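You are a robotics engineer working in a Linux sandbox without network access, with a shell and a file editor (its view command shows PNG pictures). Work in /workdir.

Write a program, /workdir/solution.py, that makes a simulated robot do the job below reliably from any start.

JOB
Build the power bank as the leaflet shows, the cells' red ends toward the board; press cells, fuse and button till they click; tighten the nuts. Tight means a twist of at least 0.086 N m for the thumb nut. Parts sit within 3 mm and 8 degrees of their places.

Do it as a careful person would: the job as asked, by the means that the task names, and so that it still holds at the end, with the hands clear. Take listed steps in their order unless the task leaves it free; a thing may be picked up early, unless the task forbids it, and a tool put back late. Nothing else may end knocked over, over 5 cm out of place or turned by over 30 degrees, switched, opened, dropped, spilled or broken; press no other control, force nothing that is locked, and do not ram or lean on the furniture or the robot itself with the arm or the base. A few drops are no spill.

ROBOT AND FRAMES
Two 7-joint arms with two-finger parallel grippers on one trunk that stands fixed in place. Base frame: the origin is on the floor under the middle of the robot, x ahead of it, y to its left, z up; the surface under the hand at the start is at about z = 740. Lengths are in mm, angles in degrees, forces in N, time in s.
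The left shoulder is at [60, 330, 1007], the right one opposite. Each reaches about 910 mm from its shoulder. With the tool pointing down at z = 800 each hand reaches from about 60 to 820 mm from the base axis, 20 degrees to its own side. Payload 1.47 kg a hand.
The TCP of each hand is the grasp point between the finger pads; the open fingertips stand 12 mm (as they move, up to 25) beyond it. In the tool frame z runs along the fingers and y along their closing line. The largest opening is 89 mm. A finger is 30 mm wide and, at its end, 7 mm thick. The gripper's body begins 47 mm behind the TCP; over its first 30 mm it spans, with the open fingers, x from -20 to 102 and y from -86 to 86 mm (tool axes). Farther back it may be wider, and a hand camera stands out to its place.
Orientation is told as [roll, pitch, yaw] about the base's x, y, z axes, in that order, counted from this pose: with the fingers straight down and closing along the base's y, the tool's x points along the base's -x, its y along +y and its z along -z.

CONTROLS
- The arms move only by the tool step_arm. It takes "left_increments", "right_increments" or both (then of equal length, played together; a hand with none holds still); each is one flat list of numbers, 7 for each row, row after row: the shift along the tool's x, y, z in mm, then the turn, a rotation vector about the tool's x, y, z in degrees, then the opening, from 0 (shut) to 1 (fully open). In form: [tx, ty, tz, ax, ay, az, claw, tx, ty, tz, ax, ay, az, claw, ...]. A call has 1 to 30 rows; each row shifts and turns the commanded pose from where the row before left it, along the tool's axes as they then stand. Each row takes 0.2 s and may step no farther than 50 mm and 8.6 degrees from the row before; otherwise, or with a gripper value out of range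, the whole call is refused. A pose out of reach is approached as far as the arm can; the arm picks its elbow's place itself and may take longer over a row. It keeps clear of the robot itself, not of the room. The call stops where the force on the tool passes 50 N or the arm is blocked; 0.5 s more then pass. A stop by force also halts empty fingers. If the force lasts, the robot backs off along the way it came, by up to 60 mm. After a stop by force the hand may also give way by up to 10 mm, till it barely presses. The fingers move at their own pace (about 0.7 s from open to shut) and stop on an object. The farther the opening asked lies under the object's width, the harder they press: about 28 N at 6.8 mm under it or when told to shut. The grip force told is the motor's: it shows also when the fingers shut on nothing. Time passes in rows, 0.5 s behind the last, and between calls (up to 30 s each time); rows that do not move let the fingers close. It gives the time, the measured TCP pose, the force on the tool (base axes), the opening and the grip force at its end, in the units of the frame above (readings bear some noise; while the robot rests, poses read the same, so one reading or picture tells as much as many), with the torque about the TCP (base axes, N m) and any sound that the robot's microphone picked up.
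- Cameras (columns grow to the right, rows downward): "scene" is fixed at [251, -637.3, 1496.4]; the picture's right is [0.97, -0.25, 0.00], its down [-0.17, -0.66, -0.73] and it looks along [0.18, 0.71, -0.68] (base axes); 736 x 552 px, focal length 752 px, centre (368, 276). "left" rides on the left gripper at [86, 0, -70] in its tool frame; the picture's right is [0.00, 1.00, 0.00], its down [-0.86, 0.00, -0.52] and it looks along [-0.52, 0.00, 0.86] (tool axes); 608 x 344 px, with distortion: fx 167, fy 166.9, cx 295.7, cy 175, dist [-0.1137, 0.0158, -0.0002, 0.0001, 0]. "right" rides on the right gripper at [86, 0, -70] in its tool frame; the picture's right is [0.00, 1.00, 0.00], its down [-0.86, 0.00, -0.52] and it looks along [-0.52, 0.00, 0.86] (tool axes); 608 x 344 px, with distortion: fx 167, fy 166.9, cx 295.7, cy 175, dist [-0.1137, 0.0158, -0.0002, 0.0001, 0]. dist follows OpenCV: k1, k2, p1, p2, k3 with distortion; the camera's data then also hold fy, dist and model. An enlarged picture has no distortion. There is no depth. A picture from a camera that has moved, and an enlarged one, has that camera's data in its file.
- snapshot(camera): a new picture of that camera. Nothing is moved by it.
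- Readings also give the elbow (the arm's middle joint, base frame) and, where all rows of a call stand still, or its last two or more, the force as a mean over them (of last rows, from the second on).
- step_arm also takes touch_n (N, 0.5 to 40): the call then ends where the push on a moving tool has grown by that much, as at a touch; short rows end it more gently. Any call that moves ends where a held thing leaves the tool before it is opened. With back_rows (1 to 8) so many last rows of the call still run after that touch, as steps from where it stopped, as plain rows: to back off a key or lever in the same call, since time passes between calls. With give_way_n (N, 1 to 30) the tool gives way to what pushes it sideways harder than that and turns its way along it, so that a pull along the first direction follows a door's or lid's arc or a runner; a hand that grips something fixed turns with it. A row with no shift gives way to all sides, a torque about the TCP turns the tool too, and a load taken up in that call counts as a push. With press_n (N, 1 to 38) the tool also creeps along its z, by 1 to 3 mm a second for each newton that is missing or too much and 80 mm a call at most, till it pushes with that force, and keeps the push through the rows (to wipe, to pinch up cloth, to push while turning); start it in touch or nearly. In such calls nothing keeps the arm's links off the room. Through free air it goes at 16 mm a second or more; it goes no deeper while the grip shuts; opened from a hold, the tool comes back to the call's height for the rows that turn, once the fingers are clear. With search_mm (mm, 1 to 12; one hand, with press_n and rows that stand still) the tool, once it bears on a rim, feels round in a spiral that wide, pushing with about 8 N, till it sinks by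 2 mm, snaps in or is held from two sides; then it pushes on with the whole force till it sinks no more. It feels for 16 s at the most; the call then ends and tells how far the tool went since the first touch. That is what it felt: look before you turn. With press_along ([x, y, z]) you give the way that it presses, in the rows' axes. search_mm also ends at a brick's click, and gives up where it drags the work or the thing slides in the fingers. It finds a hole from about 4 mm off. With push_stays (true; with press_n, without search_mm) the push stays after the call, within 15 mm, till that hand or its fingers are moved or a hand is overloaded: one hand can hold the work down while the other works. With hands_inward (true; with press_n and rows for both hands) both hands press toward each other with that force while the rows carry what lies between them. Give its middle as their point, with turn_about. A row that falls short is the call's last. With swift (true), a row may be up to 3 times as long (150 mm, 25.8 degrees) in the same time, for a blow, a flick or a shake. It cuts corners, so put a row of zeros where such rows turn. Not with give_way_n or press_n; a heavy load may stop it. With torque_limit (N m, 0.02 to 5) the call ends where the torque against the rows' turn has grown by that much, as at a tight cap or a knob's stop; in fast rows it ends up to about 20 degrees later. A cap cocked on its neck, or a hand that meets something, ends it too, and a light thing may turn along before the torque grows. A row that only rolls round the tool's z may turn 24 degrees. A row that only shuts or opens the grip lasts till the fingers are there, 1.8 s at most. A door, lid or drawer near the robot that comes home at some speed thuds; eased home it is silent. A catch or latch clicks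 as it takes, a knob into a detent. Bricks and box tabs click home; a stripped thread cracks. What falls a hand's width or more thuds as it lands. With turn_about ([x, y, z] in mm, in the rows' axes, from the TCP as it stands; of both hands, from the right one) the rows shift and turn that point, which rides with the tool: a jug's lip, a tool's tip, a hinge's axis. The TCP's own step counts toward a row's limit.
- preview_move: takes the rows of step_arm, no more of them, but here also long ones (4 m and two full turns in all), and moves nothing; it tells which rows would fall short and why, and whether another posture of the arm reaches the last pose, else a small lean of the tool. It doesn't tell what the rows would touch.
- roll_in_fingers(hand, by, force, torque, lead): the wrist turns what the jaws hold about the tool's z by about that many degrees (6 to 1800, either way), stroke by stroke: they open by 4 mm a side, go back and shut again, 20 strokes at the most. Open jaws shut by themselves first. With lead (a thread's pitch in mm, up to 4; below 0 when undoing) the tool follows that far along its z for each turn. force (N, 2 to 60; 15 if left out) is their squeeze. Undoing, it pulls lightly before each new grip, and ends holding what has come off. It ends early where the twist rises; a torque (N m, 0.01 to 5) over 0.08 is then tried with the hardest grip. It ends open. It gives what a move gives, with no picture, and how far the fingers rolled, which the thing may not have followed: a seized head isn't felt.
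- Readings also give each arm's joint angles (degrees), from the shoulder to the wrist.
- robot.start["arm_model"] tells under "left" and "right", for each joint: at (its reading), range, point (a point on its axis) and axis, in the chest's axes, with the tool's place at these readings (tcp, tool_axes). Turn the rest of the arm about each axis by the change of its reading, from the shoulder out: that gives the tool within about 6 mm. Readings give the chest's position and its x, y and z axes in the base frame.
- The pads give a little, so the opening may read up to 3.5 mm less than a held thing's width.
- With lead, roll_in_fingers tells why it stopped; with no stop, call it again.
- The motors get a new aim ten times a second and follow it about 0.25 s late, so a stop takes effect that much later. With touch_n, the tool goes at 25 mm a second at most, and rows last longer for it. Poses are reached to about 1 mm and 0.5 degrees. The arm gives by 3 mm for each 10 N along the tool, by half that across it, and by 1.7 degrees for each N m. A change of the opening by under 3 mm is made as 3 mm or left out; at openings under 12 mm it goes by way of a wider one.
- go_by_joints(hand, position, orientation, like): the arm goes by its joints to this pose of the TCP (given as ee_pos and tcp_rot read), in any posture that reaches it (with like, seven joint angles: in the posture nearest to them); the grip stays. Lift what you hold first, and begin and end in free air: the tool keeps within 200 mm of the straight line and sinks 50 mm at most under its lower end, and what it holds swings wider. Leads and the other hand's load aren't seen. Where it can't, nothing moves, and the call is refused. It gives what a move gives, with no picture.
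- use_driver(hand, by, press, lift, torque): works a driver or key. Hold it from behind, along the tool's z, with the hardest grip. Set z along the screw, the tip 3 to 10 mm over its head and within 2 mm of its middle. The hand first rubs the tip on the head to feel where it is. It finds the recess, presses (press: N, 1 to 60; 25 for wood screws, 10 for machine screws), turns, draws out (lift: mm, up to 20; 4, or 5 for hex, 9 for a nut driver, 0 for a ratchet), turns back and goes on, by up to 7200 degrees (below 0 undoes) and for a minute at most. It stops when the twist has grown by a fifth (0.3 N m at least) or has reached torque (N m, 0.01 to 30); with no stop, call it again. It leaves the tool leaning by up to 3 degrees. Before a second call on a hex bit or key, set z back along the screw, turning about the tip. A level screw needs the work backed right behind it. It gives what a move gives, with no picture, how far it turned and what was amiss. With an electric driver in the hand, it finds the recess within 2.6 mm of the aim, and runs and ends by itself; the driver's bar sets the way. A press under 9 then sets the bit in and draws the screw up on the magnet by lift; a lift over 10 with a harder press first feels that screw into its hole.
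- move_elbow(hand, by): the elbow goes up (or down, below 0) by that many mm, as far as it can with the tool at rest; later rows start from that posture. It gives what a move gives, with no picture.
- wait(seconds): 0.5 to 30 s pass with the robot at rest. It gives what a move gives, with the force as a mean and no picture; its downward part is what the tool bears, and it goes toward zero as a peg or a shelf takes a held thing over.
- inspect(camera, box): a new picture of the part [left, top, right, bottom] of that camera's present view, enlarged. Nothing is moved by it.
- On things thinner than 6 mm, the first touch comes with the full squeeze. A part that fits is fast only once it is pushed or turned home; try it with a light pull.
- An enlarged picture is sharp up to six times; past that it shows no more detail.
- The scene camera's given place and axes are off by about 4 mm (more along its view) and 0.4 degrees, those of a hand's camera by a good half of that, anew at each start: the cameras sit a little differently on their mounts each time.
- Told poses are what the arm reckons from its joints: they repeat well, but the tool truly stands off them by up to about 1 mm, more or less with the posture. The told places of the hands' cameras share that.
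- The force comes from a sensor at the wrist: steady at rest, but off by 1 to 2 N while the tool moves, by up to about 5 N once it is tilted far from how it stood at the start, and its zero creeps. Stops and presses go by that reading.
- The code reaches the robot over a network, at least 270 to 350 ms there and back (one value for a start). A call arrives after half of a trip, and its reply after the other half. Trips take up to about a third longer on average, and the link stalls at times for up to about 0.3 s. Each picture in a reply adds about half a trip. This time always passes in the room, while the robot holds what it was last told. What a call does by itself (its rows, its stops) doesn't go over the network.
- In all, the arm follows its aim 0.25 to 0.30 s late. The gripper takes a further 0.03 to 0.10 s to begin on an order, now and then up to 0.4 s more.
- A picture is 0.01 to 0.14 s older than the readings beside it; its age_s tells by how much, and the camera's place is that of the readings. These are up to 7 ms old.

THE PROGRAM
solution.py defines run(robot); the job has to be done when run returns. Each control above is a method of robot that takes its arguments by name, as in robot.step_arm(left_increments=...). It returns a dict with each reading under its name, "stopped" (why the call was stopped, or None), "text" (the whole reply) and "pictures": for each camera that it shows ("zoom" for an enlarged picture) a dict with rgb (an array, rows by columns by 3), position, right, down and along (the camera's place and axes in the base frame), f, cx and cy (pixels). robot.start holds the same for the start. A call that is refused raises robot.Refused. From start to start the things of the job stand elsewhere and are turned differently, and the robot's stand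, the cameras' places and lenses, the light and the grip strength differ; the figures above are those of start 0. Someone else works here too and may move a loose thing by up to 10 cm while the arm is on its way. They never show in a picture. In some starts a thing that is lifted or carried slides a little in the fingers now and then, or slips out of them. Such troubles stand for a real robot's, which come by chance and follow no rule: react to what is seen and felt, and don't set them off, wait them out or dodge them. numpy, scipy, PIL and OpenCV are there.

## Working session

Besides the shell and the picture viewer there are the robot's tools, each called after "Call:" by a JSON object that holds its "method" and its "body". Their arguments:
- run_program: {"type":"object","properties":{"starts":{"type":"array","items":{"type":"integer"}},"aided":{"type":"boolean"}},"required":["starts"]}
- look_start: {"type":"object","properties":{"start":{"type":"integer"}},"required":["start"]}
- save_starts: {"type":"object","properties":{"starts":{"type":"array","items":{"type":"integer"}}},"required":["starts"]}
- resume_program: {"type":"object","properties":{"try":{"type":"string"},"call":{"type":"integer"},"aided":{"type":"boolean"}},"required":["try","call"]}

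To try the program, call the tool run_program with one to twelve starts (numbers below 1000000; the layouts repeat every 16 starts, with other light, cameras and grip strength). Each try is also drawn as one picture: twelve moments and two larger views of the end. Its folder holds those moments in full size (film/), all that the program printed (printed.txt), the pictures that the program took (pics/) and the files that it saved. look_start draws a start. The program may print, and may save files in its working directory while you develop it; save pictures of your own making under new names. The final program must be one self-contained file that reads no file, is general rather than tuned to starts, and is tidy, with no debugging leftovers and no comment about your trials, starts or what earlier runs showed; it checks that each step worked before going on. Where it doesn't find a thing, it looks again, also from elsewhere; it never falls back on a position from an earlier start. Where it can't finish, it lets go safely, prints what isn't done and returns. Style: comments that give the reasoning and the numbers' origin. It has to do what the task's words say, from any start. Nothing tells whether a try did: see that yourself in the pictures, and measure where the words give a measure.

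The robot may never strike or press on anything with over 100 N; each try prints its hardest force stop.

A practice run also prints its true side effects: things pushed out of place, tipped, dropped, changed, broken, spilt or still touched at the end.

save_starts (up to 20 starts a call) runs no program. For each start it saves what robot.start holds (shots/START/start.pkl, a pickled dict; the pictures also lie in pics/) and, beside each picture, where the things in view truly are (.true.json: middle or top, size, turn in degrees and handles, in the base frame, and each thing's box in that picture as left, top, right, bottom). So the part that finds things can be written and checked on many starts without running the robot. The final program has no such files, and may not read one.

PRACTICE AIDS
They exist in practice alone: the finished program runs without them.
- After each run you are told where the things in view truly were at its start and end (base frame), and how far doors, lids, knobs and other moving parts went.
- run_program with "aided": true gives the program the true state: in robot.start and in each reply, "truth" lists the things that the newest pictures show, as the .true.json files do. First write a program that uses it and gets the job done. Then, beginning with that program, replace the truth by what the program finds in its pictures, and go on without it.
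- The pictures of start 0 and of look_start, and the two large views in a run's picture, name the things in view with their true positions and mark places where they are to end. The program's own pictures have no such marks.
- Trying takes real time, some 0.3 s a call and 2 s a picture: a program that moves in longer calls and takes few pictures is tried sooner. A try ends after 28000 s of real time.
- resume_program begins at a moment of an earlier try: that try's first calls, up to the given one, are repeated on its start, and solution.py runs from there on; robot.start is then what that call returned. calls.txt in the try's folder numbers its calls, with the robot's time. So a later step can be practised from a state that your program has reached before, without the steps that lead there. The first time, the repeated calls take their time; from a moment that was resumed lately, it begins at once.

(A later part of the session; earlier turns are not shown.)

```bash
cd /workdir && sed -n 257,440p sol/07_job.py
```

```text
    def aim_at(self, step, grasp, arm, T, views):
        """Brings the grasp's hand over the part that this arm saw at T. Gives the grasp anew, measured from there."""
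        def best_grasp():
            return self.plan(step, T, self.relief(arm, kind, T, views), [arm], arm)

        kind = step.kind
        if grasp.arm is not arm:
            arm, T, views = self.spot(step, T[:3, 3], [grasp.arm]) or (grasp.arm, T, views)
            grasp = best_grasp()
        for _ in range(3):
            hover = self.hover(arm, grasp.tool)
            self.go(arm, hover, grasp.opening)
            views = views[:2] + [arm.eye.look(np.vstack([carry(T, kind.model.corners), square(T[:3, 3], 30)]))]
            seen = [view.behind(self.built(arm)) for view in views]
            if seen[-1].hidden(carry(T, kind.model.points)).mean() > 0.6:  # behind the case's wall
                break
            T = measure(kind, T, seen, arm.table_z).pose
            # The told poses differ a little from posture to posture, and the part may just have been moved:
            # so the last view has the last word.
            fit = refine(kind.shown(T), T, seen[-1:], (1, 1, 0.05, 0.05, 0.05, 0.3))
            note("measure", six(T), six(fit.pose), fit.match, colour_share(kind, fit.pose, seen[-1:]), view=seen[-1], fits=[(kind.shown(T), fit.pose)])  # dev
            if fit.match < 0.25 or (fit.match < 0.6 and colour_share(kind, fit.pose, seen[-1:]) < 0.3):
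                raise Setback("it is no longer where it was")
            T = fit.pose
            grasp = best_grasp()
            off = inverse(hover) @ self.hover(arm, grasp.tool)
            if span(off[:3, 3], (0, 0)) < 13 and np.linalg.norm(rotation_vector(off[:3, :3])) < 32:
                break
        return grasp

    @staticmethod
    def hover(arm, tool):
        return backed(tool, max(CARRY_Z - arm.lowest(tool), 35) / -tool[2, 2])

    # ------------------------------------------------------------ handling a part

    def take(self, kind, grasp):
        """Lowers the fingers by feel, shuts them on the part and lifts it."""
        arm = grasp.arm
        if abs(grasp.opening - arm.asked) > 0.1:  # the gripper makes no change of under 3 mm, so it opens wider first
            arm.grip(OPEN if abs(grasp.opening - arm.asked) < 3.2 and grasp.opening > 60 else grasp.opening + 8)
            arm.grip(grasp.opening)
        way = arm.left(grasp.tool)
        arm.follow(between(arm.aim, backed(grasp.tool, way - 4), 10))
        # The edge of a lying plate is so low that the fingers ride over it unless they rest on the table.
        deeper = 2.5 * (kind.model is PLATE and grasp.grip.up is Y)
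        left = arm.feel(backed(grasp.tool, -deeper), 4 + deeper)
        self.failed.append(grasp)
        if left > 1.8 + deeper:
            raise Setback("the fingers met something on the way down")
        if left and not deeper:
            arm.move(backed(arm.tool, 1.0))
        self.close(arm, kind, grasp.grip, grasp.part)
        self.failed.pop()
        arm.move(self.hover(arm, arm.aim), 20)

    @staticmethod
    def close(arm, kind, grip, T):
        arm.grip(0)
        # The pads give a little, and a part that is only shifted may turn between them.
        if not grip.width - min(7 if grip.use == "shift" else 3.5, grip.width / 2) < arm.opening < grip.width + 2:
            arm.grip(max(grip.width, arm.opening) + 9)
            raise Setback("the fingers did not close on it as they should")
        arm.held = Held(kind.model, squared(inverse(arm.aim) @ T, grip))

    def set_down(self, arm, step):
        """Lays the held part on a free place, turned so that a hand can go on with it from there."""
        kind, plan = step.kind, self.bench.plan
        flat = kind.level(pose(arm.aim[:3, 3], swivel(arm.aim[:3, 2], -UP) @ arm.aim[:3, :3]) @ arm.held.pose)
        flat[2, 3] += arm.table_z - kind.foot(flat)
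        places = np.array([plan.place(*index) for index in np.argwhere(self.bench.room[::5, ::5] > 22) * 5])
        half = max(np.ptp(kind.model.corners[:, 0]) / 2 - 8, 0)
        used = sum(np.linalg.norm(places - place, axis=1) < 50 for place in self.laid[-3:])  # these are not on the map
        options = []
        for yaw in range(0, 360, 20):
            axes = turn(z=yaw) @ flat[:3, :3]
            room = np.min([plan.read(self.bench.room, places + t * half * axes[:, 0]) for t in (-1, 0, 1)], 0)
            # Room for the open fingers counts first, then nearness to the middle of both arms' reach.
            merit = np.minimum(room, 45) - np.hypot(places[:, 0] - 430, places[:, 1]) / 20 - 100 * used
            options += [(merit[i], pose((*places[i, :2], flat[2, 3]), axes)) for i in merit.argsort()[-12:]]
        options.sort(key=lambda o: -o[0])
        places = [T for _, T in options if self.strain(arm, T @ inverse(arm.held.pose)) < 1]
        if not places:
            raise Stuck(f"there is no free place for the {kind.name}")
        T = next((T for T in places
                  if any(g.grip.use != "shift" and g.cost < 1.5 for g in self.grasps(step, T, self.arms))), places[0])
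        tool = T @ inverse(arm.held.pose)
        note("set down", six(T))  # dev
        self.go(arm, self.hover(arm, tool))
        arm.feel(backed(tool, -3), 12)
        arm.grip(max(arm.opening + 8, 12.5))
        arm.move(self.hover(arm, arm.aim), 20)
        self.hints = [T[:3, 3]]
        self.laid.append(T[:3, 3])

    def drag(self, arm, step, T, relief):
        """Where a flat part leaves no room for both fingers, their shut tips press on it and draw it to a place
        and a turn at which it can be gripped. Tells whether there was a way."""
        def hits(points, path):
            return max(0, relief.buried(np.vstack([carry(P, points) for P in path])).sum() - 3)

        def way_cost(way):
            return 5 * hits(body, between(raised(T, 1), at(*way + UP) @ T, 3)) ** 0.5 - relief.room(middle + way)

        kind, middle, sole = step.kind, T[:3, 3], finger_soles(0, 0, 1)
        flat = kind.level(T)
        flat[2, 3] += arm.table_z - kind.foot(flat)
        thickness = np.ptp(carry(flat, kind.model.corners)[:, 2])
        if thickness > 12 or over_case(arm.case, middle):
            return False
        edges = kind.model.points[::3]
        body = edges[~relief.buried(carry(raised(T, 1), edges))]  # the rest touches what it leans on or lies under
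        ways = sorted((distance * turn(z=heading) @ X for heading in range(0, 360, 15) for distance in (15, 30, 45)),
                      key=way_cost)
        ends = [(nudged(flat, np.array([*way, 0, 0, twist])), twist) for way in ways[:5] for twist in both_ways(25, 50)]
        tools = []
        for yaw, x, y in product(range(0, 360, 15), both_ways(6, 12, 17), both_ways(5, 9)):
            tool = tool_at(*middle, yaw) @ at(x, y)
            under = carry(inverse(tool) @ T, np.vstack([edges, edges / 2]))
            under = under[(np.abs(under[:, :2]) < (13, 5)).all(1)]  # well within the shut tips' 30 by 14 mm
            if len(under) > len(edges) / 5 and self.strain(arm, tool) < np.inf:
                tools.append(tool @ at(z=under[:, 2].min() - fingertip(0)))
        tools = sorted((tool for tool in tools if not hits(sole, [tool])),
                       key=lambda tool: self.strain(arm, tool) + span(tool[:3, 3], middle) / 10)
        ends.sort(key=lambda e: self.plan(step, e[0], relief, self.arms, arm).cost + abs(e[1]) / 25)
        for end, twist in ends:
            for tool in tools[:60]:
                last = at(*end[:2, 3], yaw=twist) @ at(*-middle[:2]) @ tool
                path = [tool] + between(tool, last, 4)
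                last[2, 3] = arm.table_z + thickness + fingertip(0)  # by then it lies flat
                if self.strain(arm, last) < np.inf and not hits(sole, path + [last]):
                    note("drag", six(T), six(end), tool[:3, 3], tool_yaw(tool))  # dev
                    self.go(arm, self.hover(arm, tool), 0)
                    arm.feel(raised(tool, -3), 9)
                    arm.press(6)
                    arm.press(6, [arm.aim @ inverse(tool) @ P for P in path])
                    arm.rise()
                    self.hints = [end[:3, 3]]
                    return True
        return False

    def hand_over(self, giver, step, grip):
        """Gives a part a quarter turn: the hands meet at a right angle, each leaning by 45 degrees."""
        kind, taker, side = step.kind, self.other(giver), giver.side
        x = giver.case[0, 3]
        place = np.array([x + (75 if x < 480 else -75), 0, TABLE_Z + 120])  # beside the case, in case it should fall
        part = pose(place, frame((0, side, -1), (0, -side, -1)) @ giver.held.pose[:3, :3])
        giver.travel(part @ inverse(giver.held.pose))
        part = giver.tool @ giver.held.pose
        holds = [(h, self.seat_strain(taker, step, h)[0] if grip.use == "seat" else 0) for h, _ in grip.holds()]
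        options = [(taker.strain(part @ S @ hold) + cost, S, hold) for S in kind.symmetries() for hold, cost in holds
                   if carry(S, grip.up) @ grip.up > 0.99 and abs(carry(S, grip.across) @ grip.across) > 0.99]
        _, S, hold = min(options, key=lambda o: o[0])
        part, views = part @ S, []
        for stand_off in (at(-35, 0, -65), at(0, 0, -20)):
            goal = part @ hold @ stand_off
            if views:
                taker.follow(between(taker.aim, goal, 20) + [goal])
            else:
                taker.travel(goal, grip.width + 12)
            views.append(taker.eye.look(part[:3, 3] + 25 * np.vstack([np.eye(3), -np.eye(3)]))
                         .behind([(fingers(giver.opening), giver.tool @ at(z=-1))]))
        axes = giver.tool[:3, :3]
        T, _ = search(kind.model, around(part, (3, 3, 3, 0, 0, 0), (0.75,) * 6, axes), views, 0.8)
        fit = refine(kind.model, T, views, (2, 2, 2, 0.7, 3, 0.7), part, axes)
        note("offered", six(inverse(part) @ fit.pose), fit.match, view=views[0], fits=[(kind.model, fit.pose)])  # dev
        note("offered", view=views[1], fits=[(kind.model, fit.pose)])  # dev
        if fit.match < 0.25:
            raise Setback("it was not seen in the other hand")
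        goal = fit.pose @ hold
        taker.move(backed(goal, 12))
        if taker.feel(goal, 6) > 2:
            raise Setback("the second hand met something")
        self.close(taker, kind, grip, fit.pose)
        giver.grip(giver.opening + 12)
        giver.move(backed(giver.aim, 60))
        giver.park()
        return taker

    # ------------------------------------------------------------ seating a part

    def sight(self, arm, step, view):
        """The step's seat as this view shows it. The case has play in its jig, so it is measured each time."""
        seat = arm.case @ step.seat
```

```bash
cd /workdir && cat sol/05_kit.py
```

```text
# ---------------------------------------------------------------- the kit and the leaflet

@dataclass
class Rest:
    """A way in which a part can lie: the axis that is up, the one along its length, and its size from above."""
    up: np.ndarray
    along: np.ndarray
    length: float
    width: float
    round: bool = False
    ground: str = "table"  # what it most likely lies on

    def axes(self, yaw):
        return turn(z=yaw) @ frame(self.along, self.up).T


@dataclass
class Grip:
    """A way to hold a part: to seat it, to turn it upright by way of the other hand, or just to shift it."""
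    use: str
    up: np.ndarray      # the part's axis that points at the hand
    across: np.ndarray  # the one along which the fingers close
    width: float
    middles: tuple      # where the fingers' middle may lie along across x up, the best first
    tips: tuple         # where their tips may lie along up, the best first
    then: "Grip" = None  # how the other hand takes over a part that is turned
    aside: float = 0.0  # where the middle of the width lies along across
    cost: float = 0.0   # for being less sure than others

    def holds(self):
        """The tool's poses in the part's frame, each with a cost."""
        side = np.cross(self.across, self.up)
        for middle in self.middles:
            for rank, tip in enumerate(self.tips):
                place = middle * side + (tip + fingertip(self.width)) * self.up + self.aside * self.across
                for x in (side, -side):
                    if self.then is None or x @ self.then.up < 0:  # the other hand comes from the side without a camera
                        cost = self.cost + (abs(middle) - abs(self.middles[0])) / 20 + rank * 0.3
                        yield pose(place, frame(x, -self.up)), cost


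@dataclass(eq=False)
class Kind:
    name: str
    model: Model
    tint: str
    rests: list
    grips: list
    turns: int          # how many turns about z leave it the same
    slack: float        # a part that stops higher than this over its seat has missed its guides
    forces: tuple = ()  # pushes to try, one after the other, till it clicks
    axis: np.ndarray = None  # if it is round about one
    stand: float = 0.0       # how high over the table its stand holds it upright

    def shown(self, T):
        """The model of what can be seen of it when it is left to itself at T."""
        return SLOTTED_PLATE if self.model is PLATE and T[2, 2] > 0.9 else self.model

    def symmetries(self):
        return [at(yaw=360 * i / self.turns) for i in range(self.turns)]

    def upright(self, T):
        """A lying round part looks the same however it is rolled: the roll that its rests and grips reckon with."""
        if self.axis is None or abs(T[2, :3] @ self.axis) > 0.7:
            return T
        along = T[:3, :3] @ self.axis
        return pose(T[:3, 3], frame(along, UP - along[2] * along) @ frame(self.axis, X if self.axis[2] else UP).T)

    def level(self, T):
        """The nearest pose in which it lies flat."""
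        T = self.upright(T)
        up = T[:3, np.abs(T[2, :3]).argmax()]
        return pose(T[:3, 3], swivel(up * np.sign(up[2]), UP) @ T[:3, :3])

    def foot(self, T):
        return carry(T, self.model.corners)[:, 2].min()


def swivel(a, b):
    """The least rotation that takes direction a to b."""
    normal = np.cross(a, b)
    return turn(*unit(normal) * np.degrees(np.arctan2(np.linalg.norm(normal), a @ b)))


def both_ways(*distances):
    return (0, *distances, *(-d for d in distances))


def plate_kind(tip):
    seat = Grip("seat", UP, Y, 3.1, (0,), (tip,))
    return Kind("contact plate", PLATE, "green", [Rest(UP, X, 49, 5, ground="wood"), Rest(Y, X, 49, 24)],
                [seat, Grip("turn", Y, X, 49, (-11,), (-0.8,), seat),
                 Grip("shift", Y, X, 49, both_ways(10, 20), (-0.8,)),
                 Grip("shift", Y, UP, 24, both_ways(10, 20, 30), (-0.8,))], 2, 3.0, stand=3.0)


# A finger is 30 mm wide. To be turned, a part is held so that it sticks out beside the fingers
# by 5 to 9 mm, and the other hand takes it 1.5 mm less deep than that. A round part that has
# fallen upside down is turned twice: first onto its side, then upright. The task gives 6 to 30 N
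# for push fits; the pushes rise step by step, so that no part gets much more than it needs.
PLATES = plate_kind(5.5)
END_PLATE = plate_kind(8.5)  # the fingers don't fit between the case's corner posts, so they stay over its rim
CELLS = Kind("cell", CELL, "blue", [Rest(UP, X, 60, 18)],
             [Grip("seat", UP, Y, CELL_D, both_ways(6, 12), (-2.8, -1.4)),
              Grip("shift", UP, Y, CELL_D, (18, -18, 26, -26), (-2.8, -1.4)),
              Grip("shift", UP, X, 64.8, both_ways(10), (-3, 0))], 1, 4.0, (14, 22, 30, 36), X)
CLAMPS = Kind("cell clamp", CLAMP, "grey", [Rest(UP, X, 49, 14), Rest(Y, X, 49, 7.4)],
              [Grip("seat", UP, Y, 14, both_ways(5), (-2.2,)),
               Grip("shift", UP, Y, 14, both_ways(12, 20, 26), (-2.2, 0)),
               Grip("shift", UP, X, 49, both_ways(8, 15), (-2.2, 0)),
               # It is so long that the other hand fits between the fingers that hold its ends.
               Grip("turn", Y, X, 49, (-11,), (-3, 1), Grip("seat", UP, Y, 14, (0,), (-2.2,))),
               Grip("shift", Y, UP, 7.4, both_ways(12, 20, 26), (-3, 1))], 2, 2.5)
BOARDS = Kind("circuit board", BOARD, "green", [Rest(UP, X, 46, 46)],
              [Grip("seat", UP, X, 16, (4,), (5.5,)),  # by the switch, clear of the fuse's holder
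               Grip("shift", UP, X, 16, (12, 18), (5.5,)), Grip("shift", UP, Y, 30, both_ways(8, 14), (5.5,), aside=7),
               Grip("shift", UP, X, 21.7, (-24, -28), (5.5,), aside=1)], 1, 2.0)
FUSE_SEAT = Grip("seat", UP, X, 19, (11,), (0.5,))  # the fingers stand aside, clear of the case's wall
FUSES = Kind("fuse", FUSE, "orange", [Rest(Y, X, 19, 11)],
             [FUSE_SEAT, Grip("turn", Y, X, 19, (-16,), (-1.8,), FUSE_SEAT),
              Grip("shift", Y, X, 19, both_ways(8, 14), (-1.8,)),
              Grip("shift", Y, X, 19, both_ways(8, 14), (0,), cost=2),
              # Askew by more than this, the pads meet its blades and flick it away.
              *(Grip("shift", Y, turn(y=angle) @ X, 20.7, both_ways(8), (-1.8,), cost=1.2) for angle in (-15, 15))],
             2, 8.0, (22, 28, 34))
CAP_SEAT = Grip("seat", UP, Y, 13, (0,), (1,))
CAPS = Kind("button cap", CAP, "red", [Rest(X, UP, 16, 13), Rest(UP, X, 13, 13, True)],
            [CAP_SEAT, Grip("shift", UP, Y, 13, both_ways(6, 11), (1,)),
             Grip("turn", X, Y, 13, (15.5,), (-4, -2), CAP_SEAT), Grip("shift", X, Y, 13, both_ways(8, 15), (-4, -2)),
             Grip("shift", X, UP, 16, both_ways(8, 14), (-4, 1)),
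             Grip("turn", -UP, Y, 13, (13.5,), (-4, 0), Grip("shift", X, UP, 16, (0,), (2.8,))),
             Grip("shift", -UP, Y, 13, both_ways(6), (-4, 1))], 24, 2.8, (10, 16, 24), UP)
COVERS = Kind("cover", COVER, "clear", [Rest(UP, X, 224, 56)],
              [Grip("seat", UP, Y, 56, both_ways(15, 30), (-1.5,))], 1, 2.5, stand=14.0)
NUTS = Kind("thumb nut", NUT, "brass", [Rest(UP, X, 16, 16, True), Rest(X, UP, 11, 16)],
            [Grip("seat", UP, Y, 15.8, (0,), (-2.5, 0)), Grip("shift", UP, Y, 15.8, (6, -6, 11, -11), (-2.5, 2)),
             Grip("turn", X, Y, 15.8, (14.8,), (-4.5, -2), Grip("shift", UP, Y, 15.8, (0,), (1.6,))),
             Grip("shift", X, Y, 15.8, both_ways(8, 14), (-4.5, -2)),
             Grip("shift", X, UP, 11, both_ways(8, 14), (-4.5, 0)),
             Grip("turn", -UP, Y, 15.8, (13.5,), (-4,), Grip("shift", X, UP, 11, (0,), (2.8,))),
             Grip("shift", -UP, Y, 15.8, both_ways(6), (-4, -1))],
            24, 5.2, axis=UP)  # its thread starts 4 mm over its seat

BOARD_SEAT = at(0, BOARD_Y, BOARD_Z + 1, -90)
# The fuse's holder lies outside of the pegs that bear the board. So under a push the board tips about the line
# along two pegs' shoulders (this frame's y axis), till a corner meets the floor.
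BOARD_HINGE, BOARD_TIP = at(11.6, -76.2, BOARD_Z, -25.9), 11
COVER_TOP = RIM + 5
STUD = Model([rod(0, 0, 4, (COVER_TOP - 3, STUD_TOP), "brass", rounding=(0, 1))], 0.5)


@dataclass(eq=False)
class Step:
    kind: Kind
    seat: np.ndarray        # the part's pose in the case
    lowest_tip: float = 0.0  # where the fingers must let it drop, how far down they may go
    widest: float = np.inf   # how far from the case's middle line the fingers may stand without meeting its wall
    inset: float = 0.0       # how far toward the case's -x the shut fingers push on it, to clear the wall


# The leaflet's order. It leaves free whether the fuse or the cap comes first.
STEPS = [*(Step(PLATES, at(0, y, FLOOR + 12)) for y in PLATE_Y[:2]),
         Step(END_PLATE, at(0, PLATE_Y[2], FLOOR + 12), RIM + 0.3),
         *(Step(CELLS, at(x, y, FLOOR + CELL_D / 2, -90), RIM + 0.5, inset=x / 6) for y in BAY_Y for x in BAY_X),
         *(Step(CLAMPS, at(0, y, CELL_TOP + 3.7)) for y in BAY_Y),
         Step(BOARDS, BOARD_SEAT),
         Step(FUSES, BOARD_SEAT @ at(0.8, 16.8, 8.8 + 5.2), widest=12, inset=3),
         Step(CAPS, BOARD_SEAT @ at(0, 0, 13 + 8)),
         Step(COVERS, at(0, 0, RIM + 2.5, -90)),
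         *(Step(NUTS, at(x, y, COVER_TOP + 5.5)) for x, y in STUDS)]


# ---------------------------------------------------------------- finding and measuring parts

def sightings(kind, views, low, high, table_z, step, least):
    """Places that look like such a part from above, best first: (score, pose, rest)."""
    found = []
    for rest in kind.rests:
        heights = kind.model.corners @ rest.up
        plan = Plan(views, low, high, table_z + 0.75 * np.ptp(heights), step, kind.tint)
        pattern = blot(kind.tint, rest.ground, rest.length, rest.width, rest.round)
        for score, point, yaw in plan.match(pattern, least, max(12, rest.length / 2)):
            found.append((score, pose((*point[:2], table_z - heights.min()), rest.axes(yaw)), rest))
    return sorted(found, key=lambda f: -f[0])


def on_sight_line(T, view, rises):
    return [pose(view.slide(T[:3, 3], T[2, 3] + rise), T[:3, :3]) for rise in rises]


def recognise(kind, T, rest, views):
    """Fits a sighting in the first of the views, trying each way round and each height that it might lie at."""
    model, options, views = kind.shown(T), [], [view.bare() for view in views]
    spin = 0 if rest.round else 12 if rest.length < 100 else 3
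    along = frame(T[:3, :3] @ rest.along, UP)
    # The plan tells the direction of a long part only, and never which end is which.
    yaw_step = 360 if rest.round else 180 if rest.length > 1.6 * rest.width else 90 if rest.length > 20 else 30
    for yaw in range(0, 360, yaw_step):
        guess = pose(T[:3, 3], turn(z=yaw) @ T[:3, :3])
        for reach, step, width, some in ((6, 1.5, 1.5, views[:1]), (3, 1, 1.0, views[:1]), (2, 0.7, 0.8, views)):
            guess, _ = search(model, around(guess, (reach + rest.length / 25, reach, 0, 0, 0, spin * reach / 6),
                                            (step, step, 1, 1, 1, max(spin, 1) * step / 6), along), some, width)
            rises = np.arange(0, 52, 1.5) + T[2, 3] - guess[2, 3]  # from the table up to the kit's top
            guess, score = search(model, on_sight_line(guess, views[0], rises), views, width)
        options.append((score, guess))
    return max(options, key=lambda o: o[0])[1]


def measure(kind, T, views, table_z):
    """Fits a part that lies near T, flat or leaning on something, in views from several places."""
    model, views = kind.shown(T), [view for view in views if view.inside(view.project(T[:3, 3]), 15)] or views
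    tilts = [0 if abs(T[2, i]) > 0.7 or (kind.axis is not None and kind.axis[i]) else 27 for i in range(3)]
    axes = T[:3, :3]
    leaning, _ = search(model, around(T, (0, 0, 0, *tilts), (1, 1, 1, 4.5, 4.5, 4.5), axes), views, 1.2)
    leaning, _ = search(model, around(leaning, (2, 2, 3, *np.sign(tilts) * 3), (1, 1, 1, 3, 3, 3), axes), views, 0.8)
    leaning = refine(model, leaning, views, (2, 2, 2, 4, 4, 4))
    flat = refine(model, kind.level(T), views, (2, 2, 2, 0.1, 0.1, 4))
    fits = [(leaning.match - 0.08, leaning), (flat.match, flat)]  # a freer fit matches better by chance alone
    # Most likely it lies on the table, whose height was felt, or on its stand.
    sink = kind.foot(flat.pose) - table_z - (kind.stand if T[2, 2] > 0.9 else 0)
    if abs(sink) < 10:
        lying, = on_sight_line(flat.pose, views[0], [-sink])
        lying, _ = search(model, around(lying, (1.5, 1.5, 0, 0, 0, 0), (0.5,) * 6), views, 0.6)
        lying = refine(model, lying, views, (2, 2, 0.25, 0.1, 0.1, 4))
        fits.append((lying.match + 0.1, lying))
    fit = max(fits, key=lambda f: f[0])[1]
    way_round = {CAPS: hole_down, NUTS: collar_down, COVERS: hole_ahead}.get(kind)
    fit.pose = kind.upright(way_round(fit.pose, views) if way_round else fit.pose)
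    return fit


def parts_near(kind, point, views, table_z):
    """Fits of what looks like such a part in any of the views, the likeliest and nearest first."""
    reach, step = (130, 2) if kind is COVERS else (85, 1)
    low, high = point[:2] - reach, point[:2] + reach
    found = [(score - span(T[:3, 3], point) / 100, T, rest, view) for view in views
             for score, T, rest in sightings(kind, [view], low, high, table_z, step, 0.35)[:6]]
    found.sort(key=lambda f: -f[0])
    for _ in range(4):
        same = [span(f[1][:3, 3], found[0][1][:3, 3]) < 10 for f in found]
        rivals = {id(rest): (T, rest, view) for (_, T, rest, view), near in zip(found[::-1], same[::-1]) if near}
        found = [f for f, near in zip(found, same) if not near]
        fits = [measure(kind, recognise(kind, T, rest, sorted(views, key=lambda v: v is not view)), views, table_z)
                for T, rest, view in rivals.values()]
        if fits:
            yield max(fits, key=lambda fit: fit.match)


def near_seat(kind, seat, views, table_z):
    """The fit of a part that may stand in this seat, though not yet home."""
    half = kind.slack / 2
    T, _ = search(kind.shown(seat), around(raised(seat, half), (2, 2, half + 1, 0, 0, 0), (0.7,) * 6), views, 0.8)
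    return measure(kind, T, views, table_z)


def tumbled(kind, case, point, views):
    """Fits of parts that lean at any angle in or against the case. Such a part lies where all views show its
    colour; from there, ever smaller random steps bring its silhouette to cover that colour."""
    body, random = kind.model.solids[0], np.random.default_rng(0)
    grid = np.stack(np.mgrid[-45:46:2, -70:71:2, 8:66:2], -1) + [0, carry(inverse(case), point)[1], 0]
    grid = carry(case, grid)
    pixels = [view.project(grid) for view in views]
    labels, count = ndimage.label(np.all([(sample(view.tint(body.tint), uv) > 0.5) & ~view.covered(uv, body.tint)
                                          for view, uv in zip(views, pixels)], 0))
    sizes = np.bincount(labels.ravel())[1:]
    for label in [i + 1 for i in np.argsort(-sizes)[:2] if sizes[i] > 15]:
        middle = grid[labels == label].mean(0)
        canvases = [Canvas(view, middle, body.tint) for view in views]
        poses = np.array([pose(middle, axes) for axes in Rotation.random(2000, random).as_matrix()])
        for reach in np.geomspace(4, 0.4, 12):
            best = poses[np.argsort(-sum(canvas.scores(body, poses) for canvas in canvases))[:round(10 * reach)]]
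            poses = np.repeat(best, 1000 // len(best), 0)
            poses = np.vstack([best, nudged(poses, random.normal(0, reach, (len(poses), 6)) * [1, 1, 1, 3, 3, 3])])
        centre = at(*body.vertices().mean(0))  # a half turn about it leaves the silhouette the same
        flips = [best[0] @ centre @ pose(axes=turn(*180 * axis)) @ inverse(centre) for axis in (0 * X, X, Y, UP)]
        yield max((refine(kind.model, T, views, (2, 2, 2, 4, 4, 4)) for T in flips), key=lambda fit: fit.match)


def hole_down(T, views):
    """The cap's pose with its hole at -z. Only that dark spot tells its ends apart."""
    facing = [T[:3, 2] @ unit(view.camera[:3, 3] - T[:3, 3]) for view in views]
    best = np.abs(facing).argmax()
    end, view = np.sign(facing[best]), views[best]
    if abs(facing[best]) < 0.25:
        return T
    spot, face = (np.median(sample(view.rgb[..., 0], view.project(carry(T, rod(0, 0, d, (0, 0)).corners(8 * end)))))
                  for d in (2, 8))
    note("cap end", facing, spot, face)  # dev
    return T if (spot < 0.8 * face) == (end < 0) else T @ pose(axes=turn(x=180))


def collar_down(T, views):
    """A standing nut's pose with its collar at -z. Upside down, its hole's rim lies on the collar, 1.8 mm over
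    the wide face, and so a slanting view shows it off that face's middle."""
    if abs(T[2, 2]) < 0.7:
        return T
    upright, over = sorted((T, T @ at(z=1.8) @ pose(axes=turn(x=180))), key=lambda P: -P[2, 2])
    view = min(views, key=lambda v: unit(v.camera[:3, 3] - T[:3, 3])[2])
    body, _ = search(NUT_BODY, around(upright, (1.5, 1.5, 0, 0, 0, 0), (0.3,) * 6), [view], 0.5)
    body = refine(NUT_BODY, body, [view], (1, 1, 0.01, 0.01, 0.01, 0.01), windows=(0.6, 0.4, 0.3)).pose

    def rim_contrast(rise):
        outside, inside = (sample(view.rgb[..., 0], view.project(carry(body, rod(0, 0, d, (0, 0)).corners(5.5 + rise))))
                           for d in (5.6, 3.7))
        return np.log((outside + 5) / (inside + 5)).mean()

    rise = max(np.arange(-1.5, 3.6, 0.25), key=rim_contrast)
    note("collar", rise)  # dev
    return over if rise > 1.1 else upright  # a little over halfway, since most nuts stand upright


def hole_ahead(T, views):
    """The cover's pose with the button's hole at +x: there its tint is missing in every view."""
    def tinted(P):
        ring = carry(P, rod(-BOARD_Y, 0, 8, (0, 0)).corners(0))
        return max(sample(view.tint("clear"), view.project(ring)).mean() for view in views)
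    return min((T, T @ at(yaw=180)), key=tinted)


def spill(kind, T, views, tint):
    """How much of this colour lies just outside of the part's outline, on each of its sides."""
    outlines = [Outline(kind.shown(T), T, view) for view in views]
    sides = np.concatenate([o.sides for o in outlines])
    outside = np.concatenate([sample(o.view.tint(tint), o.uv + 2 * o.scale * o.normal) for o in outlines])
    return [outside[sides == side].mean() for side in range(6) if (sides == side).sum() >= 5] or [1.0]


def over_case(case, point, margin=0):
    """Whether the point lies within the case's outline of 56 by 224 mm."""
    return bool((np.abs(carry(inverse(case), point)[:2]) < np.add((28, 112), margin)).all())


def genuine(kind, fit, views, table_z, built):
    """Whether a fit is the loose part itself, and not a piece of something else of its colour.
    The limits lie low, since glare and shadow may cost a true part half of its edges and of its colour."""
    T = fit.pose
    if fit.match < 0.35 or colour_share(kind, T, views) < 0.4:
        return False
    if any(model.contains(carry(inverse(P) @ T, kind.model.points * 0.7)).mean() > 0.12 for model, P in built):
        return False
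    if over_case(built[0][1], T[:3, 3], 10):  # all else that is there is known, but may share the part's colour
        return fit.match > 0.45 and kind.foot(T) > table_z + JIG_TOP - 2
    if max(spill(kind, T, views, kind.tint)) > 0.5:
        return False
    if kind is CLAMPS:  # the bars of the cover's stand look alike through the cover
        return min(spill(kind, T, views, "clear")) < 0.5 or kind.foot(T) > table_z + COVERS.stand
    if kind.model is PLATE and fit.match < 0.65:  # a piece of the circuit board looks like a plate
        board = next(parts_near(BOARDS, T[:3, 3], views, table_z), None)
        return board is None or board.match < 0.35 or span(board.pose[:3, 3], T[:3, 3]) > 30
    return True


def colour_share(kind, T, views):
    """How much of the part's outline is filled with its colour, in the view with the least glare."""
    masks = [silhouette(kind.model, T, view) for view in views]
    return max(float(view.tint(kind.tint)[mask].sum()) / max(mask.sum(), 1) for view, mask in zip(views, masks))
```

```bash
cd /workdir && cat sol/04_arm.py sol/06_bench.py
```

```text
# ---------------------------------------------------------------- arms and their cameras

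OPEN = 88.7                   # the largest opening, as it reads
WRIST = 247                   # from the TCP back to the wrist, by the arm's model
NEAREST, FARTHEST = 275, 704  # the wrist's range from the shoulder, a little within what the arm can do
SHY = 215                     # how far it stays from the other arm's pedestal
CARRY_Z = TABLE_Z + 60        # nothing of the kit stands higher than 53 mm


def between(start, goal, step):
    """Poses along the straight way, at most this far and 8 degrees apart (a row may take 50 mm and 8.6 degrees)."""
    way = np.concatenate([goal[:3, 3] - start[:3, 3], rotation_vector(goal[:3, :3] @ start[:3, :3].T)])
    count = int(np.ceil(max(np.linalg.norm(way[:3]) / step, np.linalg.norm(way[3:]) / 8, 1e-6)))
    return [nudged(start, way * (i + 1) / count) for i in range(count)]


def backed(T, distance):
    """The tool drawn back along its fingers."""
    return T @ at(z=-distance)


def raised(T, distance):
    return at(z=distance) @ T


class Eye:
    """A hand's camera."""

    def __init__(self, arm):
        self.arm, self.lens = arm, arm.robot.start["pictures"][arm.hand]
        self.correction, self.table_colour, self.pairs = np.eye(4), None, []
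        self.compare(self.lens)

    def compare(self, picture):
        """The tool's reading has an offset and a jitter that its camera's told place lacks. Least squares
        over all pairs of the two give that offset and the camera's mount. Gives the tool's pose by the camera."""
        arm, told = self.arm, camera_pose(picture)
        self.pairs.append((arm.reading, told))
        prior = 0.5 * np.eye(2, 5, 3)  # holds the offset near zero till the pairs differ in yaw
        slopes = np.vstack([np.hstack([tool[:3, :3], -np.eye(3, 2)]) for tool, _ in self.pairs] + [prior])
        gaps = np.concatenate([(camera - tool)[:3, 3] for tool, camera in self.pairs] + [np.zeros(2)])
        place, arm.offset = np.split(np.append(np.linalg.lstsq(slopes, gaps, rcond=None)[0], 0), 2)
        axes = Rotation.from_matrix([tool[:3, :3].T @ camera[:3, :3] for tool, camera in self.pairs]).mean()
        self.mount = pose(place, axes.as_matrix())
        return told @ inverse(self.mount)

    def look(self, points):
        """An enlarged view that holds these points."""
        arm, lens = self.arm, self.lens
        q = carry(inverse(arm.tool @ self.mount), points)
        flat = q[:, :2] / np.maximum(q[:, 2:], 20)
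        r2, (k1, k2) = np.minimum((flat ** 2).sum(1, keepdims=True), 4), lens["dist"][:2]
        uv = [lens["cx"], lens["cy"]] + lens["f"] * flat * (1 + k1 * r2 + k2 * r2 ** 2)
        size = np.array(lens["rgb"].shape[1::-1], float)
        low, high = np.clip(uv.min(0), 0, size), np.clip(uv.max(0), 0, size)
        half = size * np.clip(((high - low) / size).max(), 1 / 6, 1) / 2  # sharp up to six times
        middle = np.clip((low + high) / 2, half, size - half)
        box = [float(v) for v in (*(middle - half), *(middle + half))]
        picture = arm.robot.inspect(camera=arm.hand, box=box)["pictures"]["zoom"]
        return View(picture, self, self.compare(picture), arm.opening)


@dataclass
class Held:
    model: Model
    pose: np.ndarray  # in the tool's frame


class Arm:
    """One arm. Each has its own idea of the case's and the table's place, as its told poses are off by a millimetre."""

    def __init__(self, robot, hand):
        self.robot, self.hand, self.side = robot, hand, 1 if hand == "left" else -1
        self.shoulder = np.array([60.0, 330.0 * self.side, 1007.0])
        self.clicked = False  # stays set till the next part is put in
        self.offset = np.zeros(3)
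        self.read(robot.start)
        self.aim, self.asked = self.tool, OPEN  # the commanded pose and opening
        self.eye, self.held, self.case = Eye(self), None, None
        self.table_z, self.parked = TABLE_Z, False

    def read(self, reply):
        axes = Rotation.from_euler("xyz", reply[self.hand + "_tcp_rot"], degrees=True).as_matrix() @ DOWN
        self.reading = pose(reply[self.hand + "_ee_pos"], axes)
        self.tool = at(*-self.offset) @ self.reading
        self.opening, self.joints = reply[self.hand + "_gripper_width"], reply[self.hand + "_joint angles"]
        self.clicked |= any(sound in reply["text"].partition("heard")[2] for sound in ("snap", "click"))

    def wrist(self, T):
        return T[:3, 3] - WRIST * T[:3, 2] - self.shoulder

    def roll(self, T):
        """The last joint's angle at this pose, with the elbow straight up."""
        return wrap(self.side * (tool_yaw(T) - bearing(self.wrist(T))) - 180)

    def shortfall(self, T):
        """The level shift that would bring the wrist within its range."""
        wrist = self.wrist(T)
        flat, farthest = wrist[:2], np.sqrt(max(FARTHEST ** 2 - wrist[2] ** 2, 0))
        allowed = unit(flat) * np.clip(np.linalg.norm(flat), NEAREST, farthest)
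        beside = allowed + [0, 2 * self.shoulder[1]]
        return np.append(allowed + unit(beside) * max(0.0, SHY - np.linalg.norm(beside)) - flat, 0).round(1)

    def strain(self, T):
        """How awkward the pose is: about 0 to 1, or infinite where the arm should not go."""
        roll, reach = abs(self.roll(T)), np.linalg.norm(self.wrist(T))
        # Near the last joint's limit of 175 degrees the elbow swings out to spare it: far, unless the arm is stretched.
        if roll > (172 if reach > 600 else 150) or self.shortfall(T).any() or T[1, 3] * self.side < -330:
            return np.inf
        return (roll / 200) ** 2 + (roll > 150) + ((reach - 480) / 400) ** 2

    def follow(self, path, **options):
        """Moves through these poses. Tells whether a touch (touch_n) ended the move."""
        self.parked = False
        for first in range(0, len(path), 30):  # a call takes 30 rows
            poses, rows = [self.aim] + path[first:first + 30], []
            for step in (inverse(a) @ b for a, b in zip(poses, poses[1:])):
                rows += [float(v) for v in (*step[:3, 3], *rotation_vector(step[:3, :3]), self.asked / OPEN)]
            reply = self.robot.step_arm(**{self.hand + "_increments": rows}, **options)
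            self.read(reply)
            why, self.aim = reply["stopped"], self.tool
            if why and "as much as was asked" in why:
                return True
            if self.held and self.opening < 1:
                raise Dropped(carry(self.tool, self.held.pose[:3, 3]))
            if why and "search_mm" not in options:
                raise Setback(f"the {self.hand} arm stopped: {why}")
            miss = self.tool[:3, 3] - poses[-1][:3, 3]
            if "press_n" not in options and np.linalg.norm(miss) > 12:
                raise Setback(f"the {self.hand} arm fell short")
            if "press_n" not in options and np.linalg.norm(miss) < 2.5:
                # The reading has its jitter and the commanded pose its drift: the truth lies between.
                twist = rotation_vector(self.tool[:3, :3] @ poses[-1][:3, :3].T)
                self.aim = nudged(poses[-1], np.append(miss, twist) / 2)
        return False

    def move(self, goal, step=40):
        self.follow(between(self.aim, goal, step))

    def feel(self, goal, near):
        """Goes toward goal along the fingers, slowly over the last `near` mm; gives how much of the way was left."""
        # The arm runs on for a third of a second after a touch, and each millimetre adds 3 N.
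        turn_in = backed(goal, near)
        path = between(self.aim, turn_in, 5) if self.left(goal) > near + 0.5 else [backed(goal, self.left(goal) - 0.5)]
        touched = self.follow(path + between(path[-1], goal, 1.2), touch_n=3)
        return self.left(goal) if touched else 0.0

    def left(self, goal):
        """How far the goal still lies ahead, along the fingers."""
        return float((goal[:3, 3] - self.tool[:3, 3]) @ goal[:3, 2])

    def press(self, force, path=None, **options):
        """Pushes along the fingers. The loaded arm bends away from its shoulder, so the push is aimed a little back."""
        way = self.aim[:3, 2] - 0.12 * unit(self.wrist(self.aim) * [1, 1, 0]) * (path is None)
        along = (self.aim[:3, :3].T @ unit(way)).tolist()
        self.follow(path or [self.aim] * 2, press_n=force, press_along=along, **options)

    def grip(self, opening):
        self.asked = min(opening, OPEN)
        if opening:
            self.held = None
        self.follow([self.aim])

    def lowest(self, T):
        """The height of the fingertips, or of what they hold, with the tool at T."""
        points = [(x, 0, fingertip(0)) for x in (-15, 15)]
        if self.held:
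            points += list(carry(self.held.pose, self.held.model.corners))
        return carry(T, points)[:, 2].min()

    def above(self, T, z=CARRY_Z):
        return raised(T, max(0.0, z - self.lowest(T)))

    def rise(self):
        if self.lowest(self.aim) < CARRY_Z - 5:
            self.move(self.above(self.aim), 25)

    def glide(self, goal):
        """Goes to goal in an arc, turning the way that the last joint has room for, and comes to rest."""
        start = self.aim
        swing = wrap(tool_yaw(goal) - tool_yaw(start))
        room = bearing(self.wrist(goal)) - bearing(self.wrist(start)) + self.side * (self.roll(goal) - self.joints[6])
        swing += 360 * round((room - swing) / 360)
        lean = rotation_vector(start[:3, :3].T @ turn(z=-swing) @ goal[:3, :3])
        shift = goal[:3, 3] - start[:3, 3]
        count = np.ceil(max(np.linalg.norm(shift * [1, 1, 2]) / 40, (abs(swing) + np.linalg.norm(lean)) / 8, 1))
        ends = [np.hypot(*self.wrist(T)[:2]) for T in (start, goal)]
        path = []
        for t in np.arange(1, count + 1) / count:
            high = t * t if shift[2] < 0 else t * (2 - t)  # stay high for as long as possible
            T = pose(start[:3, 3] + shift * [t, t, high], turn(z=swing * t) @ start[:3, :3] @ turn(*lean * t))
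            wrist = self.wrist(T)[:2]  # it is kept within the arm's range on the way
            T[:2, 3] += unit(wrist) * np.clip(np.linalg.norm(wrist), min(300, *ends), max(680, *ends)) - wrist
            path += between(path[-1] if path else start, T, 48)
        self.follow(path + [goal])

    def untwist(self):
        """While the upper arm stands upright, the first and third joints are in line and drift against each other,
        which costs reach. In that same posture they can be set back without the hand straying far."""
        self.glide(tool_at(460, self.shoulder[1], 980, 180))
        with suppress(self.robot.Refused):
            self.read(self.robot.go_by_joints(hand=self.hand, position=self.aim[:3, 3].tolist(),
                                              orientation=[0, 0, 180], like=[0, 0, 0, 115, 0, 65, 0]))
            self.aim = self.tool

    def travel(self, goal, opening=None):
        """Goes to goal over everything on the bench."""
        self.rise()
        self.asked = self.asked if opening is None else min(opening, OPEN)
        if abs(self.joints[2]) > 55 and span(goal[:3, 3], self.aim[:3, 3]) > 30:
            self.untwist()
        self.glide(goal)

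    def park(self):
        """Beside the robot and high up, out of the other arm's way."""
        if not self.parked:
            self.travel(tool_at(300, 500 * self.side, 1000, 180 + 35 * self.side))
            self.parked = True


# ---------------------------------------------------------------- the bench

def square(middle, half):
    return np.array(middle) + [(x, y, 0) for x in (-half, half) for y in (-half, half)]


class Bench:
    """What views from high up tell: the table's edges, the leaflet's foot, free places and likely parts."""
    LOW, HIGH = (160, -400), (860, 400)  # all that the arms reach in front of the robot

    def __init__(self, views):
        self.views, self.leads = views, {}
        self.plan = plan = Plan(views, self.LOW, self.HIGH, TABLE_Z, 2)
        table = cv2.medianBlur((plan.layer("table") > 0.5).astype(np.uint8), 3)
        self.room = cv2.distanceTransform(table, cv2.DIST_L2, 3) * plan.step
        count, labels, stats, _ = cv2.connectedComponentsWithStats((self.room > 6).astype(np.uint8))
        if count < 2:
            raise Stuck("the table is not in view")
        areas = stats[1:, cv2.CC_STAT_AREA]
        wide = np.isin(labels, 1 + np.flatnonzero(areas > 0.1 * areas.max())).astype(np.uint8)
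        self.top = cv2.fillConvexPoly(np.zeros(table.shape, np.float32), cv2.convexHull(cv2.findNonZero(wide)), 1)
        self.last_x = self.LOW[0] + plan.step * (len(table) - table[::-1].argmax(0))  # where the table is last seen

    def case_guess(self):
        """The case is the long grey thing on a wooden jig."""
        pattern = [Patch("grey", 1, 216, 50), Patch("grey", -1, 224, 56, border=8),
                   Patch("wood", 0.5, 224, 56, border=6)]
        found = Plan(self.views, self.LOW, self.HIGH, TABLE_Z + 20, 3).match(pattern, 0.9, 250)
        return at(*found[0][1][:2], TABLE_Z, found[0][2] - 90) if found else None

    def leaflet_foot(self, case):
        """The leaflet stands behind the case and hides the table from its foot on."""
        ys = self.LOW[1] + self.plan.step * np.arange(len(self.last_x))
        return np.percentile(self.last_x[np.abs(ys - case[1, 3]) < 200], 10)

    def on_table(self, points):
        return self.plan.read(self.top, points) > 0.5

    def leads_for(self, kind, leaflet_x):
        """Where such parts seem to lie, but for the leaflet's pictures. The list is kept, to follow a lead once."""
        if kind.name not in self.leads:
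            least = 0.25 if kind.tint == "green" else 0.45  # under glare, dark green looks much like the table
            found = []
            for _, T, _ in sightings(kind, self.views, self.LOW, self.HIGH, TABLE_Z, 2, least):
                point = T[:3, 3]
                new = all(span(point, p) > 15 for p in found)
                if new and point[0] < leaflet_x - 5 and self.on_table(square(point, 8)).any():
                    found.append(point)
            if kind.model is PLATE:  # they share their colour with the circuit board
                found.sort(key=lambda p: any(span(p, board) < 38 for board in self.leads_for(BOARDS, leaflet_x)[:1]))
            self.leads[kind.name] = found
        return self.leads[kind.name]


class Relief:
    """How high things stand round a part, told from their colours in a view from above."""
    # For each colour, the height of the tallest loose thing that has it.
    HEIGHTS = {"table": 0, "wood": 7.2, "black": 8, "brass": 12, "orange": 12,
               "red": 20, "blue": 20, "clear": 20, "green": 28}
    UNKNOWN = 40

    def __init__(self, view, kind, T, bench, table_z, built, slots):
        self.plan = plan = Plan([view], T[:2, 3] - 90, T[:2, 3] + 90, table_z, 1)
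        shares = np.array([plan.layer(t) for t in self.HEIGHTS] + [np.full(plan.known.shape, 0.4)])
        heights = np.array([*self.HEIGHTS.values(), self.UNKNOWN], np.float32)[shares.argmax(0)]
        places = np.stack(np.indices(heights.shape), -1) + plan.low
        for slot in slots:  # the plates' rack is thicker than the jig and the tray
            heights[(shares.argmax(0) == 1) & (np.linalg.norm(places - slot[:2], axis=-1) < 45)] = 12
        heights[~bench.on_table(places) | ~plan.known] = 0
        itself = cv2.dilate(silhouette(kind.model, T, view).astype(np.uint8), np.ones((5, 5), np.uint8))
        heights[sample(itself, plan.pixels[0]) > 0] = 0
        heights = cv2.morphologyEx(heights, cv2.MORPH_OPEN, np.ones((3, 3), np.uint8))  # blended colours along edges
        broad = cv2.morphologyEx(heights, cv2.MORPH_OPEN, np.ones((9, 9), np.uint8))
        heights[(heights == self.UNKNOWN) & (broad < self.UNKNOWN)] = 12  # screw heads and highlights
        # The power bank is known better from its models than from its colours.
        solids = [carry(P, solid.vertices()) for model, P in built for solid in model.solids]
        for corners in sorted(solids, key=lambda c: c[:, 2].max()):
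            hull = cv2.convexHull(np.round((corners[:, :2] - plan.low)[:, ::-1] * 16).astype(np.int32))
            cv2.fillConvexPoly(heights, hull, float(corners[:, 2].max() - table_z), shift=4)
        self.heights = heights + table_z
        free = (heights < 1) & bench.on_table(places)
        self.distances = cv2.distanceTransform(free.astype(np.uint8), cv2.DIST_L2, 3)

    def room(self, point):
        """How far the nearest thing is from this place."""
        return float(self.plan.read(self.distances, point[None])[0])

    def buried(self, points):
        """Which of these points lie under the surface of something."""
        rows, columns = np.clip(np.round(points[:, :2] - self.plan.low).astype(int), 0, len(self.heights) - 2).T
        heights = self.heights[rows, columns]
        return (heights > points[:, 2]) & (heights > self.plan.z + 1)


@cache
def finger_soles(width, opening, margin):
    """Points, 1.5 mm apart, on the undersides of the fingers and on the way that they close along."""
    points, inner = [], width / 2 + 1
    for rise, thickness in ((0, 7.5), (4, 9.5), (8, 12), (13, 16), (30, 40)):  # a finger thickens from its tip up
        outer = opening / 2 + thickness + margin
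        ys = np.linspace(inner, outer, int((outer - inner) / 1.5) + 2)
        points += [(x, side * y, fingertip(width) - rise)
                   for x in np.linspace(-15 - margin, 15 + margin, 21) for y in ys for side in (-1, 1)]
        inner = outer
    return np.array(points)
```

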